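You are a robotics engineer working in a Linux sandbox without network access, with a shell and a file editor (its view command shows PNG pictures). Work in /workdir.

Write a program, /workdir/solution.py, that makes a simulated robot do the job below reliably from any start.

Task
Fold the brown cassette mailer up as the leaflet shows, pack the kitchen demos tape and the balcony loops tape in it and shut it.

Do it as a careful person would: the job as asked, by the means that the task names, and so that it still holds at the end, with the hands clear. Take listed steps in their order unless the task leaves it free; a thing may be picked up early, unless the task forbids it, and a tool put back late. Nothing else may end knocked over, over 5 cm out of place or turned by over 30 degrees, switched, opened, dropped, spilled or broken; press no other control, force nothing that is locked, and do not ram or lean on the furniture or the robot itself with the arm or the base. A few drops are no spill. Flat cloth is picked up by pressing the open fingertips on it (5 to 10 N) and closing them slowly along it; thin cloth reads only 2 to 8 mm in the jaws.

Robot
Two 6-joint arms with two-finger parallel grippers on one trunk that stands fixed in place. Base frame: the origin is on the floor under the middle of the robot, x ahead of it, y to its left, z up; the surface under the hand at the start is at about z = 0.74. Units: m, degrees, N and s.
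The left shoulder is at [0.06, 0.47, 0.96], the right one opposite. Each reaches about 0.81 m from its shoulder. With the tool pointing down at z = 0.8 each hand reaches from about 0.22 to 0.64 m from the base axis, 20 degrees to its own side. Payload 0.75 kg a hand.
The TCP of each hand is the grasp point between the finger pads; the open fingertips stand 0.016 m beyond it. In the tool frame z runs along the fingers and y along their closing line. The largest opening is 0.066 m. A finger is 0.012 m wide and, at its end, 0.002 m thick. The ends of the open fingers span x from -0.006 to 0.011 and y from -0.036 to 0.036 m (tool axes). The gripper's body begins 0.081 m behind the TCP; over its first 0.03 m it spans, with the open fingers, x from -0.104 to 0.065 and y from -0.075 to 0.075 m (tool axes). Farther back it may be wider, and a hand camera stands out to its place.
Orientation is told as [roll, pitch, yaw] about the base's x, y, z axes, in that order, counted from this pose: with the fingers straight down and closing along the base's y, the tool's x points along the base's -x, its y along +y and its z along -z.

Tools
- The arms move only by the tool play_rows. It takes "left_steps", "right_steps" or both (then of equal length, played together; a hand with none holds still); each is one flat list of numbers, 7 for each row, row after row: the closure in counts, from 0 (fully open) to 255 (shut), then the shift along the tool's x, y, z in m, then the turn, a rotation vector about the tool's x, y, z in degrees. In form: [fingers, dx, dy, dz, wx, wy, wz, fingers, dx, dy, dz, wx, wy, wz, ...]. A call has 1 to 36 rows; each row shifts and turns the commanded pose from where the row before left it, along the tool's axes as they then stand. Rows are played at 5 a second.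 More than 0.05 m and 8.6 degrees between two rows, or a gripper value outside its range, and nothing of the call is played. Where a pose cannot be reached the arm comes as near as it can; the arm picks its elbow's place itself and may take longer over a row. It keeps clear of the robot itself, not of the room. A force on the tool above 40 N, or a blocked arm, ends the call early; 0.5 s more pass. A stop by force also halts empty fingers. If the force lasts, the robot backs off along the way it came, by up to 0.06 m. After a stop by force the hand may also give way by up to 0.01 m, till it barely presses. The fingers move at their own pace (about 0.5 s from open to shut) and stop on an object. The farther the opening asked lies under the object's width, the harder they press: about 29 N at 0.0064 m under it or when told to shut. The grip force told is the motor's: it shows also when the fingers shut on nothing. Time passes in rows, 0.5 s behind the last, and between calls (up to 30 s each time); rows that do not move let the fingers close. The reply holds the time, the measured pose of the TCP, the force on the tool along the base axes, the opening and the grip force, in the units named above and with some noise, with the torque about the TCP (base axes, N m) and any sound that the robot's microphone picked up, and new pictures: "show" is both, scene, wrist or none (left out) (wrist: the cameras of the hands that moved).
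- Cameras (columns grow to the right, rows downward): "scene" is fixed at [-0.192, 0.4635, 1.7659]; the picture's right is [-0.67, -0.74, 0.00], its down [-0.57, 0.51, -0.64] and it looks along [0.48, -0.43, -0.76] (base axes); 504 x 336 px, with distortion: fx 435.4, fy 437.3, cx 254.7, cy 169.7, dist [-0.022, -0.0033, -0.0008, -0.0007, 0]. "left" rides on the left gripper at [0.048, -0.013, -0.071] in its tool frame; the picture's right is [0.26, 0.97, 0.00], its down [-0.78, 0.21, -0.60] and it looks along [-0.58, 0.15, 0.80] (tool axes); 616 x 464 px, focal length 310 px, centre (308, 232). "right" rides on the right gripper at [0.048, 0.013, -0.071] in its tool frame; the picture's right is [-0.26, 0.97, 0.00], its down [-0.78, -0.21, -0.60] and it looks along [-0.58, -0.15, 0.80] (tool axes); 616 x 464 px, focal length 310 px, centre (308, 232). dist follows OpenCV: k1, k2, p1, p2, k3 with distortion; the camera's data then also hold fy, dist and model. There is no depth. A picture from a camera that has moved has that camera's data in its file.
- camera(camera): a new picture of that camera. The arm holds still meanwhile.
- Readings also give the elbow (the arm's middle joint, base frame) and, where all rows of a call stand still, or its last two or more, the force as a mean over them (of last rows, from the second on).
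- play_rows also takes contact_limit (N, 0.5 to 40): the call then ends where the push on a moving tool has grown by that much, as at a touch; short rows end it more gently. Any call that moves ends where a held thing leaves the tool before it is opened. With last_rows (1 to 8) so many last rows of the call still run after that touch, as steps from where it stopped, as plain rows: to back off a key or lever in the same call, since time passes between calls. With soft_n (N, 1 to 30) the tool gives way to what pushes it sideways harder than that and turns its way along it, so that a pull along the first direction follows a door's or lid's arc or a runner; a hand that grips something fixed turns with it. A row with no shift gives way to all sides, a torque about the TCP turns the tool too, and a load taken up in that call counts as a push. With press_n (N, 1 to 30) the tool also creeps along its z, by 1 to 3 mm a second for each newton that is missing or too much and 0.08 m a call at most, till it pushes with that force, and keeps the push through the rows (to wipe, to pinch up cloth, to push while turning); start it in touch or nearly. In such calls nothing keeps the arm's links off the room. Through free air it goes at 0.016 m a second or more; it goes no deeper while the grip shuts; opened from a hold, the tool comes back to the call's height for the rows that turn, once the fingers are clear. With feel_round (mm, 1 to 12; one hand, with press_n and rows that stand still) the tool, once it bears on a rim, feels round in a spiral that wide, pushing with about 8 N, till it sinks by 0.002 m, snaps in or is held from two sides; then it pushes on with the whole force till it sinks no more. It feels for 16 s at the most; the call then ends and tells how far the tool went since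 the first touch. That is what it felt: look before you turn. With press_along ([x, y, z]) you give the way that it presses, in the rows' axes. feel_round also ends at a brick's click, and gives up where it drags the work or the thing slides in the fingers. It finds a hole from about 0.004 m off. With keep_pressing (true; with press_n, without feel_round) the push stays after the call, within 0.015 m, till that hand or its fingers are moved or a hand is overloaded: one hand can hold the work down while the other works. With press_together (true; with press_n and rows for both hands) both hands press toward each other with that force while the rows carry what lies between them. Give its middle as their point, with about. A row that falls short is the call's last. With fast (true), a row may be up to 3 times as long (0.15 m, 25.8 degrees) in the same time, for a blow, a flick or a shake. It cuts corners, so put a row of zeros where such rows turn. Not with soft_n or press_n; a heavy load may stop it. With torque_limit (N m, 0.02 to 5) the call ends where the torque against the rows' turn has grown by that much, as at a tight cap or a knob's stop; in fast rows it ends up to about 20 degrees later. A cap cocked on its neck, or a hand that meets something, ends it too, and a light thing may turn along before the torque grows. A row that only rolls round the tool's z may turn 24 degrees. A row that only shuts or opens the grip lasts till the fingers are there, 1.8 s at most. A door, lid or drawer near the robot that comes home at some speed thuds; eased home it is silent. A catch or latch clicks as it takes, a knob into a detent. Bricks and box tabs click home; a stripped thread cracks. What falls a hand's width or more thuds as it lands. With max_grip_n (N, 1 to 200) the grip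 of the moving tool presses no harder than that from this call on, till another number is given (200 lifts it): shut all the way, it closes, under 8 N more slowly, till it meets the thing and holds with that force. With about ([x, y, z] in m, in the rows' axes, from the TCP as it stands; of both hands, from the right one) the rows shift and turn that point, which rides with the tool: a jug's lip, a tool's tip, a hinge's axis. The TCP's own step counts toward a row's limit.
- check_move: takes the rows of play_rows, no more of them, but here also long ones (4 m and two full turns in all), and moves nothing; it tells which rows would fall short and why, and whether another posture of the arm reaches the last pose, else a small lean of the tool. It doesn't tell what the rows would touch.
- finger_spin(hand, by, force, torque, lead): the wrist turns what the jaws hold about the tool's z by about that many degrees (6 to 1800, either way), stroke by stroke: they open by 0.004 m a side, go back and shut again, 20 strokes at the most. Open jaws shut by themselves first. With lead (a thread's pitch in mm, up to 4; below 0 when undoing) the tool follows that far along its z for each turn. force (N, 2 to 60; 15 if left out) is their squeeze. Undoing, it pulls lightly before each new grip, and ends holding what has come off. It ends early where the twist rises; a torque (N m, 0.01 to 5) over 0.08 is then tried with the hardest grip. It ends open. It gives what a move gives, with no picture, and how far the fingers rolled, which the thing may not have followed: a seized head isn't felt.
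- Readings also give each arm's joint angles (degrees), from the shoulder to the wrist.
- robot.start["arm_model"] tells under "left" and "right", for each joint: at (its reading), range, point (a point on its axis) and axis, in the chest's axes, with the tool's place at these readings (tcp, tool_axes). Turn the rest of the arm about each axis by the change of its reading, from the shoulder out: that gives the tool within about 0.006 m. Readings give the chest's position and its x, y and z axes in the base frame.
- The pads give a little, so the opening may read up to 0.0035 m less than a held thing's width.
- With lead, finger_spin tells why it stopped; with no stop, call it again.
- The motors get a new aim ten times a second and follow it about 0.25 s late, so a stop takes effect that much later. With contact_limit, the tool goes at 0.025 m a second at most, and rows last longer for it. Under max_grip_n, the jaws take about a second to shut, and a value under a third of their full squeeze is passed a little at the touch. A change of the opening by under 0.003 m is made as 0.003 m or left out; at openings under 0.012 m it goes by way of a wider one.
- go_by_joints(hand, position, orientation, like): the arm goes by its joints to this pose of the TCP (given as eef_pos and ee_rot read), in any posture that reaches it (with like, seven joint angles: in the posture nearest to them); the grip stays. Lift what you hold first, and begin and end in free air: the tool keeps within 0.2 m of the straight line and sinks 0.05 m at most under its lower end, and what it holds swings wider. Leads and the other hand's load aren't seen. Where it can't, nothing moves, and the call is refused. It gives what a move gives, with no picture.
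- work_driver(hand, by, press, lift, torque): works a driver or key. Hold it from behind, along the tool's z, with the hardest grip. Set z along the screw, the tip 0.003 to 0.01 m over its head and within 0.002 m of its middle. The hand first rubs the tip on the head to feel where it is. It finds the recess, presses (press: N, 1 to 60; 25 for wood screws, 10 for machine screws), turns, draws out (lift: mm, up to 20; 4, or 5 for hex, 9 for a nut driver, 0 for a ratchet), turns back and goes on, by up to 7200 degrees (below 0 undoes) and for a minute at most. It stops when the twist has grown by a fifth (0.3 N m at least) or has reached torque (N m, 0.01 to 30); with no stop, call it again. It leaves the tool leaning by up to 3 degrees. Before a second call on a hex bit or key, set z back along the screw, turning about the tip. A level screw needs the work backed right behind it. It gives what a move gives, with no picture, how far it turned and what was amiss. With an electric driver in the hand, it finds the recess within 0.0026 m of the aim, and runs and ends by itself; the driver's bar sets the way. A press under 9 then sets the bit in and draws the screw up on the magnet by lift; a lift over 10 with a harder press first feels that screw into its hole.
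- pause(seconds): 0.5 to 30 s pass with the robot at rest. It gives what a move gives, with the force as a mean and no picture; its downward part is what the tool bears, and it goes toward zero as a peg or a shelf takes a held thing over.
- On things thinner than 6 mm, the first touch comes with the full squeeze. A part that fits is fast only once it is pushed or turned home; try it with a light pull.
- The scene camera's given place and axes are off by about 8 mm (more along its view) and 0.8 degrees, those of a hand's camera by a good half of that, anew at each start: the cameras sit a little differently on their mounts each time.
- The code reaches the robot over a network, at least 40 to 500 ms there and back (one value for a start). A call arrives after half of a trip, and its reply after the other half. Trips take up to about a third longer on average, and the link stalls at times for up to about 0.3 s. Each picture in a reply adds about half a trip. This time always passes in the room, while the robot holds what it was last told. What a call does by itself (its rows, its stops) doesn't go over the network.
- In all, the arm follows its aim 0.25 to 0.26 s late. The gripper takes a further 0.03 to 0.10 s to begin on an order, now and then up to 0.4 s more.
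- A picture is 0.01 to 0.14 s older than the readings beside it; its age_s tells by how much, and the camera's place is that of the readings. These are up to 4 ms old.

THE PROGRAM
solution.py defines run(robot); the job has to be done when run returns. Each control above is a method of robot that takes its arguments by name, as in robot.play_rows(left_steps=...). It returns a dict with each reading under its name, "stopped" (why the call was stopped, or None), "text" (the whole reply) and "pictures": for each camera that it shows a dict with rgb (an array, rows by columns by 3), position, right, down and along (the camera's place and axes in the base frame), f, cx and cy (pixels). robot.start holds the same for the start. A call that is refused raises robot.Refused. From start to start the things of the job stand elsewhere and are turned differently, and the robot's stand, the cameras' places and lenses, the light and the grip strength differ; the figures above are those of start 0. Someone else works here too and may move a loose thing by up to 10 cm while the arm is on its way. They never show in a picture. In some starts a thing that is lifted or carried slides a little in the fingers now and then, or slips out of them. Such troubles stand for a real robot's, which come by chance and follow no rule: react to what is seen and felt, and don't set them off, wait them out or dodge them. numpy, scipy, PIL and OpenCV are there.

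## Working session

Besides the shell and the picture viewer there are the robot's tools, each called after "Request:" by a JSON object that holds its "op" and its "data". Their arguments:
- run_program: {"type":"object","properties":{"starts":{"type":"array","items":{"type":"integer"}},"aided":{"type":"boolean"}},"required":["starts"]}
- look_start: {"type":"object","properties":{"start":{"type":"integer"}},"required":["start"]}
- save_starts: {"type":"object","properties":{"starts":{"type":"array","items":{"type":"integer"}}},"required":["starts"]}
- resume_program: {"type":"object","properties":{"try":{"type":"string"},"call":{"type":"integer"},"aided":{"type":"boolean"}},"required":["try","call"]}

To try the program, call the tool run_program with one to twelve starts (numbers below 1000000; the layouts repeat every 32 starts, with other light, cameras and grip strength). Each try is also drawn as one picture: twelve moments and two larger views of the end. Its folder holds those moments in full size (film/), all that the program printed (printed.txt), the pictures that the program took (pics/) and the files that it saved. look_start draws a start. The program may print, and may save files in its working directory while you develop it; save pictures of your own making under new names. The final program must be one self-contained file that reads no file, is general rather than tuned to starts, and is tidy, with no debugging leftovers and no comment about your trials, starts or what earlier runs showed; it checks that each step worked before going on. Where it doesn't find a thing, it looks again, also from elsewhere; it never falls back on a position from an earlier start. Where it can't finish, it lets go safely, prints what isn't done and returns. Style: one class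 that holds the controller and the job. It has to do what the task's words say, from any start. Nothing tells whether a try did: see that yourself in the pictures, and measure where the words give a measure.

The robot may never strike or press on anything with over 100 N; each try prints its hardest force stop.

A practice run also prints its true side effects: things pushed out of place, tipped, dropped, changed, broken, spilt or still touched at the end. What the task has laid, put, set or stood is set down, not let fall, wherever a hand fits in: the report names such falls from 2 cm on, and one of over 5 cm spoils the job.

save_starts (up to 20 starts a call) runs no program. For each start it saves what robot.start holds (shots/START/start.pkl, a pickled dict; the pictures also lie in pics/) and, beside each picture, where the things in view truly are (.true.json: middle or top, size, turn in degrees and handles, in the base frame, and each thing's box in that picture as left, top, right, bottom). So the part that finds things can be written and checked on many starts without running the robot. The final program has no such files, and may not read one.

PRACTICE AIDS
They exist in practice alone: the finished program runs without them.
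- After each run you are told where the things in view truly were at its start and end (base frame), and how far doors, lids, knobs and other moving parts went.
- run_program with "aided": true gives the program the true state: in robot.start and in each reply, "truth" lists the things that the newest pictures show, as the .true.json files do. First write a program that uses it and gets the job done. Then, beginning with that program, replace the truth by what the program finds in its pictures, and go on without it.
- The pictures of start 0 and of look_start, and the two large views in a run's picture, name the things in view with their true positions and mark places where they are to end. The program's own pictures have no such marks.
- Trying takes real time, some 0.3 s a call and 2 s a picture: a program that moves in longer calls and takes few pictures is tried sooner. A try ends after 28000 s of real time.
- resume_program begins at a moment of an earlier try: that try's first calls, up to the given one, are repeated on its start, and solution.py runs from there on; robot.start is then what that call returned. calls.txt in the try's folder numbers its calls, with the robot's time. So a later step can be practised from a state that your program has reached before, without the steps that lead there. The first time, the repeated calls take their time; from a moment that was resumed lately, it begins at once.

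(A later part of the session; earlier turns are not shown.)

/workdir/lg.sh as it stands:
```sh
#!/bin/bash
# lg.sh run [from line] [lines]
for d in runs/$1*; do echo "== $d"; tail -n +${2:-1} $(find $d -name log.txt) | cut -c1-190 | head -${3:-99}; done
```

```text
truly, at the end (base frame, m): brown cassette mailer left wall top middle [0.366, 0.192, 0.799], turned to 91.4 degrees (shut 90.0, open 0.0); brown cassette mailer right wall top middle [0.337, 0.034, 0.8], turned to 88.8 degrees (shut 90.0, open 0.0); brown cassette mailer left lid wing middle [0.366, 0.182, 0.776], turned to 93.9 degrees (shut 90.0, open 0.0); brown cassette mailer left outer wall middle [0.367, 0.195, 0.771], turned to 89.5 degrees (shut 90.0, open 0.0); brown cassette mailer right lid wing middle [0.34, 0.044, 0.776], turned to 95.0 degrees (shut 90.0, open 0.0); brown cassette mailer left inner wall middle [0.366, 0.188, 0.771], turned to 87.9 degrees (shut 90.0, open 0.0); brown cassette mailer right outer wall middle [0.336, 0.031, 0.771], turned to 89.5 degrees (shut 90.0, open 0.0); brown cassette mailer right inner wall middle [0.338, 0.038, 0.771], turned to 90.5 degrees (shut 90.0, open 0.0); brown cassette mailer lid middle [0.352, 0.113, 0.797], turned to 91.4 degrees (shut 90.0, open 0.0); brown cassette mailer front wall middle [0.3, 0.122, 0.77], turned to 89.3 degrees (shut 90.0, open 0.0); brown cassette mailer tuck flap middle [0.303, 0.122, 0.769], turned to 88.1 degrees (shut 90.0, open 0.0); brown cassette mailer back wall middle [0.403, 0.103, 0.771], turned to 91.2 degrees (shut 90.0, open 0.0); tape stand middle [0.437, -0.135, 0.753], turned -95.0 degrees; blue synth plug middle [0.57, -0.255, 0.747], turned -90.0 degrees
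truly, parts that move: brown cassette mailer left back ear turns from 90 (shut) to 0 (open) degrees: 0 at the start, -21.8 to 139.4 on the way, 89.4 at the end; brown cassette mailer right inner wall turns from 90 (shut) to 0 (open) degrees: 0 at the start, 0 to 110.1 on the way, 90.5 at the end; brown cassette mailer left wall top turns from 90 (shut) to 0 (open) degrees: 0 at the start, -0.1 to 98.8 on the way, 91.4 at the end; brown cassette mailer left outer wall turns from 90 (shut) to 0 (open) degrees: -0 at the start, -0 to 90.4 on the way, 89.5 at the end; brown cassette mailer left inner wall turns from 90 (shut) to 0 (open) degrees: 0 at the start, -0.1 to 109.6 on the way, 87.9 at the end; brown cassette mailer right wall top turns from 90 (shut) to 0 (open) degrees: 0 at the start, 0 to 92.2 on the way, 88.8 at the end; brown cassette mailer left lid wing turns from 90 (shut) to 0 (open) degrees: 0 at the start, -1.5 to 160.8 on the way, 93.9 at the end; brown cassette mailer right outer wall turns from 90 (shut) to 0 (open) degrees: -0 at the start, -0 to 90.5 on the way, 89.5 at the end
0 setbacks; Done: both tapes are packed and the mailer is shut.

start 122: the program ran to its end; ended at 1406 s after 514 calls; force stops 0; side effects: none; picture: runs/106_start122/film.png
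truly, at the start (base frame, m): brown cassette mailer middle [0.286, 0.084, 0.741], turned -119.0 degrees; kitchen demos tape middle [0.37, -0.179, 0.784], turned -75.0 degrees; brown cassette mailer inside top [0.29, 0.082, 0.743], turned -119.0 degrees; balcony loops tape middle [0.391, -0.257, 0.784], turned -75.0 degrees; tape stand middle [0.38, -0.218, 0.753], turned -75.0 degrees; brown cassette mailer left outer wall middle [0.34, 0.182, 0.741], turned to -0.0 degrees (shut 90.0, open 0.0); brown cassette mailer back wall middle [0.358, 0.045, 0.741], turned to -0.0 degrees (shut 90.0, open 0.0); brown cassette mailer left back ear middle [0.406, 0.136, 0.741], turned to 0.0 degrees (shut 90.0, open 0.0); brown cassette mailer left wall top middle [0.355, 0.211, 0.741], turned to 0.0 degrees (shut 90.0, open 0.0); brown cassette mailer front wall middle [0.215, 0.123, 0.741], turned to 0.0 degrees (shut 90.0, open 0.0); brown cassette mailer left front ear middle [0.265, 0.212, 0.741], turned to -0.0 degrees (shut 90.0, open 0.0); brown cassette mailer left inner wall middle [0.371, 0.239, 0.741], turned to 0.0 degrees (shut 90.0, open 0.0); brown cassette mailer left lid wing middle [0.473, 0.088, 0.741], turned to 0.0 degrees (shut 90.0, open 0.0); brown cassette mailer lid middle [0.428, 0.006, 0.741], turned to -0.0 degrees (shut 90.0, open 0.0); brown cassette mailer right back ear middle [0.307, -0.045, 0.741], turned to 0.0 degrees (shut 90.0, open 0.0); brown cassette mailer right outer wall middle [0.232, -0.015, 0.741], turned to -0.0 degrees (shut 90.0, open 0.0)
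truly, at the end (base frame, m): brown cassette mailer right wall top middle [0.347, 0.041, 0.8], turned to 88.5 degrees (shut 90.0, open 0.0); brown cassette mailer left wall top middle [0.377, 0.199, 0.799], turned to 91.3 degrees (shut 90.0, open 0.0); brown cassette mailer right lid wing middle [0.35, 0.051, 0.776], turned to 95.1 degrees (shut 90.0, open 0.0); brown cassette mailer left lid wing middle [0.376, 0.188, 0.776], turned to 96.7 degrees (shut 90.0, open 0.0); brown cassette mailer right outer wall middle [0.347, 0.038, 0.771], turned to 89.5 degrees (shut 90.0, open 0.0); brown cassette mailer left outer wall middle [0.378, 0.202, 0.771], turned to 89.5 degrees (shut 90.0, open 0.0); brown cassette mailer right inner wall middle [0.348, 0.045, 0.771], turned to 90.8 degrees (shut 90.0, open 0.0); brown cassette mailer left inner wall middle [0.376, 0.195, 0.771], turned to 88.0 degrees (shut 90.0, open 0.0); brown cassette mailer lid middle [0.363, 0.12, 0.797], turned to 91.5 degrees (shut 90.0, open 0.0); brown cassette mailer front wall middle [0.31, 0.13, 0.77], turned to 89.3 degrees (shut 90.0, open 0.0); brown cassette mailer tuck flap middle [0.313, 0.129, 0.769], turned to 88.1 degrees (shut 90.0, open 0.0); brown cassette mailer back wall middle [0.413, 0.11, 0.771], turned to 91.1 degrees (shut 90.0, open 0.0); tape stand middle [0.381, -0.219, 0.753], turned -75.0 degrees; mailer leaflet middle [0.737, 0.12, 0.873], turned -90.0 degrees
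truly, parts that move: brown cassette mailer left outer wall turns from 90 (shut) to 0 (open) degrees: -0 at the start, -0 to 90.4 on the way, 89.5 at the end; brown cassette mailer back wall turns from 90 (shut) to 0 (open) degrees: -0 at the start, -0.2 to 132.5 on the way, 91.1 at the end; brown cassette mailer left back ear turns from 90 (shut) to 0 (open) degrees: 0 at the start, -22 to 143.6 on the way, 89.5 at the end; brown cassette mailer left wall top turns from 90 (shut) to 0 (open) degrees: 0 at the start, 0 to 99.4 on the way, 91.3 at the end; brown cassette mailer front wall turns from 90 (shut) to 0 (open) degrees: 0 at the start, -0.1 to 144.7 on the way, 89.3 at the end; brown cassette mailer left front ear turns from 90 (shut) to 0 (open) degrees: -0 at the start, -28.8 to 147.8 on the way, 89.4 at the end; brown cassette mailer left inner wall turns from 90 (shut) to 0 (open) degrees: 0 at the start, 0 to 110.6 on the way, 88 at the end; brown cassette mailer left lid wing turns from 90 (shut) to 0 (open) degrees: 0 at the start, -1.6 to 164.9 on the way, 96.7 at the end
0 setbacks; Done: both tapes are packed and the mailer is shut.

start 124: the program ran to its end; ended at 1655 s after 508 calls; force stops 0; side effects: none; picture: runs/106_start124/film.png
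truly, at the start (base frame, m): brown cassette mailer middle [0.335, 0.14, 0.741], turned -80.0 degrees; kitchen demos tape middle [0.397, -0.182, 0.784], turned -106.0 degrees; brown cassette mailer inside top [0.339, 0.141, 0.743], turned -80.0 degrees; balcony loops tape middle [0.374, -0.259, 0.784], turned -106.0 degrees; tape stand middle [0.385, -0.221, 0.753], turned -106.0 degrees; brown cassette mailer right inner wall middle [0.366, -0.034, 0.741], turned to 0.0 degrees (shut 90.0, open 0.0); brown cassette mailer front wall middle [0.255, 0.126, 0.741], turned to 0.0 degrees (shut 90.0, open 0.0); brown cassette mailer right front ear middle [0.274, 0.024, 0.741], turned to -0.0 degrees (shut 90.0, open 0.0); brown cassette mailer right wall top middle [0.361, -0.003, 0.741], turned to 0.0 degrees (shut 90.0, open 0.0); brown cassette mailer right outer wall middle [0.355, 0.029, 0.741], turned to -0.0 degrees (shut 90.0, open 0.0); brown cassette mailer left front ear middle [0.238, 0.227, 0.741], turned to -0.0 degrees (shut 90.0, open 0.0); blue synth plug middle [0.52, -0.356, 0.747], turned -90.0 degrees; brown cassette mailer back wall middle [0.416, 0.154, 0.741], turned to -0.0 degrees (shut 90.0, open 0.0); brown cassette mailer left outer wall middle [0.315, 0.251, 0.741], turned to -0.0 degrees (shut 90.0, open 0.0); brown cassette mailer right back ear middle [0.432, 0.053, 0.741], turned to 0.0 degrees (shut 90.0, open 0.0); blue synth plug middle [0.52, -0.381, 0.747], turned -90.0 degrees
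truly, at the end (base frame, m): brown cassette mailer left wall top middle [0.365, 0.199, 0.8], turned to 87.3 degrees (shut 90.0, open 0.0); brown cassette mailer right wall top middle [0.335, 0.041, 0.8], turned to 90.3 degrees (shut 90.0, open 0.0); brown cassette mailer left lid wing middle [0.364, 0.188, 0.776], turned to 96.5 degrees (shut 90.0, open 0.0); brown cassette mailer left outer wall middle [0.365, 0.202, 0.771], turned to 89.5 degrees (shut 90.0, open 0.0); brown cassette mailer left inner wall middle [0.364, 0.195, 0.771], turned to 92.0 degrees (shut 90.0, open 0.0); brown cassette mailer right lid wing middle [0.337, 0.051, 0.776], turned to 96.2 degrees (shut 90.0, open 0.0); brown cassette mailer right outer wall middle [0.334, 0.038, 0.771], turned to 89.5 degrees (shut 90.0, open 0.0); brown cassette mailer lid middle [0.35, 0.12, 0.797], turned to 91.5 degrees (shut 90.0, open 0.0); brown cassette mailer right inner wall middle [0.335, 0.045, 0.771], turned to 89.0 degrees (shut 90.0, open 0.0); brown cassette mailer front wall middle [0.298, 0.13, 0.77], turned to 89.3 degrees (shut 90.0, open 0.0); brown cassette mailer tuck flap middle [0.301, 0.129, 0.769], turned to 88.1 degrees (shut 90.0, open 0.0); brown cassette mailer back wall middle [0.401, 0.11, 0.771], turned to 91.1 degrees (shut 90.0, open 0.0); tape stand middle [0.384, -0.223, 0.753], turned -106.0 degrees; mailer leaflet middle [0.72, 0.111, 0.873], turned -78.0 degrees
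truly, parts that move: brown cassette mailer right inner wall turns from 90 (shut) to 0 (open) degrees: 0 at the start, 0 to 111 on the way, 89 at the end; brown cassette mailer front wall turns from 90 (shut) to 0 (open) degrees: 0 at the start, 0 to 144.5 on the way, 89.3 at the end; brown cassette mailer right front ear turns from 90 (shut) to 0 (open) degrees: -0 at the start, -22.6 to 143.5 on the way, 89.4 at the end; brown cassette mailer right wall top turns from 90 (shut) to 0 (open) degrees: 0 at the start, 0 to 98 on the way, 90.3 at the end; brown cassette mailer right outer wall turns from 90 (shut) to 0 (open) degrees: -0 at the start, -0.1 to 90.5 on the way, 89.5 at the end; brown cassette mailer left front ear turns from 90 (shut) to 0 (open) degrees: -0 at the start, -29.7 to 147.9 on the way, 89.4 at the end; brown cassette mailer back wall turns from 90 (shut) to 0 (open) degrees: -0 at the start, -0.2 to 133 on the way, 91.1 at the end; brown cassette mailer left outer wall turns from 90 (shut) to 0 (open) degrees: -0 at the start, -0 to 90.4 on the way, 89.5 at the end
0 setbacks; Done: both tapes are packed and the mailer is shut.

start 125: the program ran to its end; ended at 1301 s after 503 calls; force stops 0; side effects: none; picture: runs/106_start125/film.png
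truly, at the start (base frame, m): brown cassette mailer middle [0.353, 0.184, 0.741], turned -122.0 degrees; kitchen demos tape middle [0.359, -0.129, 0.784], turned -97.0 degrees; brown cassette mailer inside top [0.357, 0.182, 0.743], turned -122.0 degrees; balcony loops tape middle [0.349, -0.208, 0.784], turned -97.0 degrees; tape stand middle [0.354, -0.169, 0.753], turned -97.0 degrees; brown cassette mailer right back ear middle [0.367, 0.054, 0.741], turned to 0.0 degrees (shut 90.0, open 0.0); brown cassette mailer left inner wall middle [0.446, 0.334, 0.741], turned to 0.0 degrees (shut 90.0, open 0.0); brown cassette mailer left wall top middle [0.429, 0.307, 0.741], turned to 0.0 degrees (shut 90.0, open 0.0); brown cassette mailer right inner wall middle [0.261, 0.033, 0.741], turned to 0.0 degrees (shut 90.0, open 0.0); brown cassette mailer right lid wing middle [0.442, 0.02, 0.741], turned to 0.0 degrees (shut 90.0, open 0.0); brown cassette mailer left outer wall middle [0.412, 0.28, 0.741], turned to -0.0 degrees (shut 90.0, open 0.0); brown cassette mailer right wall top middle [0.277, 0.061, 0.741], turned to 0.0 degrees (shut 90.0, open 0.0); brown cassette mailer left back ear middle [0.475, 0.23, 0.741], turned to 0.0 degrees (shut 90.0, open 0.0); brown cassette mailer right outer wall middle [0.294, 0.088, 0.741], turned to -0.0 degrees (shut 90.0, open 0.0); brown cassette mailer left front ear middle [0.339, 0.314, 0.741], turned to -0.0 degrees (shut 90.0, open 0.0); brown cassette mailer left lid wing middle [0.54, 0.179, 0.741], turned to 0.0 degrees (shut 90.0, open 0.0)
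truly, at the end (base frame, m): brown cassette mailer middle [0.337, 0.112, 0.741], turned -98.0 degrees; kitchen demos tape middle [0.359, -0.129, 0.784], turned -97.0 degrees; brown cassette mailer inside top [0.341, 0.112, 0.743], turned -98.0 degrees; balcony loops tape middle [0.349, -0.208, 0.784], turned -97.0 degrees; brown cassette mailer tuck flap middle [0.446, 0.097, 0.917], turned to -0.0 degrees (shut 90.0, open 0.0); brown cassette mailer right lid wing middle [0.41, 0.008, 0.845], turned to -0.2 degrees (shut 90.0, open 0.0); brown cassette mailer right inner wall middle [0.323, 0.016, 0.813], turned to 73.9 degrees (shut 90.0, open 0.0); brown cassette mailer left lid wing middle [0.435, 0.193, 0.845], turned to -0.4 degrees (shut 90.0, open 0.0); brown cassette mailer right wall top middle [0.32, -0.005, 0.792], turned to 12.5 degrees (shut 90.0, open 0.0); brown cassette mailer lid middle [0.422, 0.1, 0.845], turned to -0.1 degrees (shut 90.0, open 0.0); brown cassette mailer right back ear middle [0.364, 0.023, 0.775], turned to 79.0 degrees (shut 90.0, open 0.0); brown cassette mailer right front ear middle [0.29, 0.041, 0.773], turned to 98.2 degrees (shut 90.0, open 0.0); brown cassette mailer right outer wall middle [0.323, 0.013, 0.765], turned to 55.0 degrees (shut 90.0, open 0.0); brown cassette mailer left front ear middle [0.312, 0.197, 0.773], turned to 88.2 degrees (shut 90.0, open 0.0); brown cassette mailer left back ear middle [0.389, 0.195, 0.774], turned to 66.9 degrees (shut 90.0, open 0.0); brown cassette mailer left inner wall middle [0.361, 0.286, 0.754], turned to 0.3 degrees (shut 90.0, open 0.0)
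truly, parts that move: brown cassette mailer right back ear turns from 90 (shut) to 0 (open) degrees: 0 at the start, -0.7 to 132.9 on the way, 79 at the end; brown cassette mailer left inner wall turns from 90 (shut) to 0 (open) degrees: 0 at the start, 0 to 1.9 on the way, 0.3 at the end; brown cassette mailer left wall top turns from 90 (shut) to 0 (open) degrees: 0 at the start, 0 to 7.1 on the way, 0 at the end; brown cassette mailer right inner wall turns from 90 (shut) to 0 (open) degrees: 0 at the start, -0.2 to 124.3 on the way, 73.9 at the end; brown cassette mailer right lid wing turns from 90 (shut) to 0 (open) degrees: 0 at the start, -2.9 to 0.4 on the way, -0.2 at the end; brown cassette mailer left outer wall turns from 90 (shut) to 0 (open) degrees: -0 at the start, -0 to 24 on the way, 7.6 at the end; brown cassette mailer right wall top turns from 90 (shut) to 0 (open) degrees: 0 at the start, -15.8 to 75.4 on the way, 12.5 at the end; brown cassette mailer left back ear turns from 90 (shut) to 0 (open) degrees: 0 at the start, -21.6 to 138.7 on the way, 66.9 at the end
6 setbacks; stopped by hook

start 128: the program ran to its end; ended at 1409 s after 519 calls; force stops 0; side effects: none; picture: runs/106_start128/film.png
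truly, at the start (base frame, m): brown cassette mailer middle [0.331, 0.041, 0.741], turned -102.0 degrees; kitchen demos tape middle [0.412, -0.227, 0.784], turned -56.0 degrees; brown cassette mailer inside top [0.335, 0.04, 0.743], turned -102.0 degrees; balcony loops tape middle [0.457, -0.294, 0.784], turned -56.0 degrees; brown cassette mailer left outer wall middle [0.355, 0.151, 0.741], turned to -0.0 degrees (shut 90.0, open 0.0); brown cassette mailer back wall middle [0.411, 0.024, 0.741], turned to -0.0 degrees (shut 90.0, open 0.0); brown cassette mailer left back ear middle [0.431, 0.125, 0.741], turned to 0.0 degrees (shut 90.0, open 0.0); brown cassette mailer left wall top middle [0.361, 0.183, 0.741], turned to 0.0 degrees (shut 90.0, open 0.0); brown cassette mailer front wall middle [0.252, 0.058, 0.741], turned to 0.0 degrees (shut 90.0, open 0.0); brown cassette mailer left front ear middle [0.274, 0.159, 0.741], turned to -0.0 degrees (shut 90.0, open 0.0); brown cassette mailer left inner wall middle [0.368, 0.214, 0.741], turned to 0.0 degrees (shut 90.0, open 0.0); brown cassette mailer right outer wall middle [0.307, -0.069, 0.741], turned to -0.0 degrees (shut 90.0, open 0.0); brown cassette mailer left lid wing middle [0.509, 0.098, 0.741], turned to 0.0 degrees (shut 90.0, open 0.0); brown cassette mailer lid middle [0.489, 0.007, 0.741], turned to -0.0 degrees (shut 90.0, open 0.0); brown cassette mailer right back ear middle [0.388, -0.076, 0.741], turned to 0.0 degrees (shut 90.0, open 0.0); tape stand middle [0.435, -0.261, 0.753], turned -56.0 degrees
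truly, at the end (base frame, m): brown cassette mailer left wall top middle [0.385, 0.198, 0.799], turned to 90.5 degrees (shut 90.0, open 0.0); brown cassette mailer right wall top middle [0.359, 0.04, 0.799], turned to 91.0 degrees (shut 90.0, open 0.0); brown cassette mailer left lid wing middle [0.385, 0.188, 0.776], turned to 95.5 degrees (shut 90.0, open 0.0); brown cassette mailer right lid wing middle [0.362, 0.05, 0.776], turned to 96.1 degrees (shut 90.0, open 0.0); brown cassette mailer left outer wall middle [0.386, 0.201, 0.771], turned to 89.5 degrees (shut 90.0, open 0.0); brown cassette mailer left inner wall middle [0.385, 0.194, 0.771], turned to 88.8 degrees (shut 90.0, open 0.0); brown cassette mailer right outer wall middle [0.358, 0.037, 0.771], turned to 89.5 degrees (shut 90.0, open 0.0); brown cassette mailer right inner wall middle [0.36, 0.044, 0.771], turned to 88.3 degrees (shut 90.0, open 0.0); brown cassette mailer lid middle [0.373, 0.119, 0.797], turned to 91.5 degrees (shut 90.0, open 0.0); brown cassette mailer front wall middle [0.32, 0.128, 0.77], turned to 89.3 degrees (shut 90.0, open 0.0); brown cassette mailer tuck flap middle [0.323, 0.127, 0.769], turned to 88.1 degrees (shut 90.0, open 0.0); brown cassette mailer back wall middle [0.423, 0.11, 0.771], turned to 91.1 degrees (shut 90.0, open 0.0); tape stand middle [0.435, -0.261, 0.753], turned -56.0 degrees
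truly, parts that move: brown cassette mailer left outer wall turns from 90 (shut) to 0 (open) degrees: -0 at the start, -0 to 90 on the way, 89.5 at the end; brown cassette mailer back wall turns from 90 (shut) to 0 (open) degrees: -0 at the start, -0.1 to 132.6 on the way, 91.1 at the end; brown cassette mailer left back ear turns from 90 (shut) to 0 (open) degrees: 0 at the start, -21.5 to 139.2 on the way, 89.5 at the end; brown cassette mailer left wall top turns from 90 (shut) to 0 (open) degrees: 0 at the start, 0 to 98.5 on the way, 90.5 at the end; brown cassette mailer front wall turns from 90 (shut) to 0 (open) degrees: 0 at the start, -0.1 to 142.8 on the way, 89.3 at the end; brown cassette mailer left front ear turns from 90 (shut) to 0 (open) degrees: -0 at the start, -27.4 to 144.2 on the way, 89.4 at the end; brown cassette mailer left inner wall turns from 90 (shut) to 0 (open) degrees: 0 at the start, 0 to 108.6 on the way, 88.8 at the end; brown cassette mailer right outer wall turns from 90 (shut) to 0 (open) degrees: -0 at the start, -0 to 90.5 on the way, 89.5 at the end
0 setbacks; Done: both tapes are packed and the mailer is shut.
```

```bash
cd /workdir; ls runs | tail -30; ./lg.sh 106_start113 | head -120
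```

```text
096_start73
096_start74
096_start75
096_start76
096_start77
096_start78
096_start79
096_start80
096_start82
097_start75
098_start75
099_start68
100_start68
101_start69
102_start69
103_start69
104_start69
105_start69
106_start104
106_start113
106_start116
106_start117
106_start118
106_start119
106_start120
106_start121
106_start122
106_start124
106_start125
106_start128
== runs/106_start113
46 CAL True good [10, 9] cpu 5 [ 0.1  0.1 -0.4  1.9 -2.7  2.1] [-1.   0.3 -0.1  0.4  0.4  1.9]
50 t108 box 293,135,19  q0.94 c0 
61 t126 box 306,199,16  q0.96 c0 ba=-0 lbe=1
75 t155 box 305,200,16  q0.96 c0 ba=0 lbe=12
92 t189 box 305,198,16  q0.97 c0 ba=-0 lbe=31
103 t212 box 316,215,0  q0.96 c0 ba=-0 lbe=30
124 t289 box 418,216,-10  q0.95 c0 ba=76 lbe=-4
141 t321 box 417,217,-10  q0.94 c0 fr=-0 lfe=13
156 t352 box 418,213,-7  q0.95 c0 fr=-0 lfe=31
170 t376 box 416,226,-13  q0.94 c0 fr=0 lfe=30
188 t451 box 355,190,-2  q0.86 c0 fr=87 lfe=6
218 t574 box 356,191,-2  q0.88 c1 fr=87 ba=63 lfe=83 lbe=86
247 t703 box 357,192,-1  q0.96 c1 fr=87 ba=61 rfe=83 rbe=82
276 t796 box 338,127,-5  q0.85 c1 fr=87 ba=63 lfe=81 ro=51 rt=27 ri=2
  squared
  held up -1.5  held up 5.2  307 STOP stopped in row 2 (right hand): the held thing left the tool; the commanded pose 
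  held up 6.1  held up 6.0  held up 2.6  held up 2.9  held up 3.4  held up 1.7Setback: the right inner wall did not click home
356 t970 box 335,114,-10  q0.82 c1 fr=77 ba=60 lfe=29 ro=52 rt=51 ri=38
  squared
Setback: the right inner wall did not click home
388 t1042 box 315,104,-20  q0.83 c1 fr=86 ba=70 lfe=2 ro=49 rt=47 ri=35
403 t1077 box 337,122,-5  q0.83 c1 fr=87 ba=70 lfe=43 ro=50 rt=46 ri=35
  squared
  held up -1.8  held up 7.4  435 STOP stopped in row 1 (right hand): the held thing left the tool; the commanded pose 
  held up 14.7  held up 5.9  held up 0.3  held up 1.3  held up 2.4  held up -1.5Setback: the right inner wall did not click home
490 t1259 box 303,90,-29  q0.80 c1 fr=83 ba=74 lfe=91 ro=52 rt=48 ri=38
508 t1298 box 342,122,-4  q0.86 c1 fr=87 ba=72 lfe=87 ro=53 rt=49 ri=38
  squared
  524 STOP stopped in row 7 (right hand): the held thing left the tool; the commanded pose 
  held up -1.7  held up 1.1  held up 3.3  held up 1.5  held up -1.6  held up 0.3  held up 2.4  held up 0.7Setback: the right inner wall did not click home
589 t1470 box 341,115,-13  q0.83 c1 fr=70 ba=61 lfe=94 ro=52 rt=50 ri=39
  squared
Setback: the right inner wall did not click home
618 t1539 box 343,106,-14  q0.80 c1 fr=78 ba=70 lfe=22 ro=53 rt=47 ri=35
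633 t1574 box 338,124,-5  q0.88 c1 fr=87 ba=70 lfe=43 ro=54 rt=46 ri=35
  squared
  647 STOP stopped in row 15 (right hand): the held thing left the tool; the commanded pose
  648 STOP stopped in row 1 (right hand): the held thing left the tool; the commanded pose 
Setback: the right inner wall did not click home
665 t1643 box 319,110,-18  q0.63 c3 
stopped by hook
```

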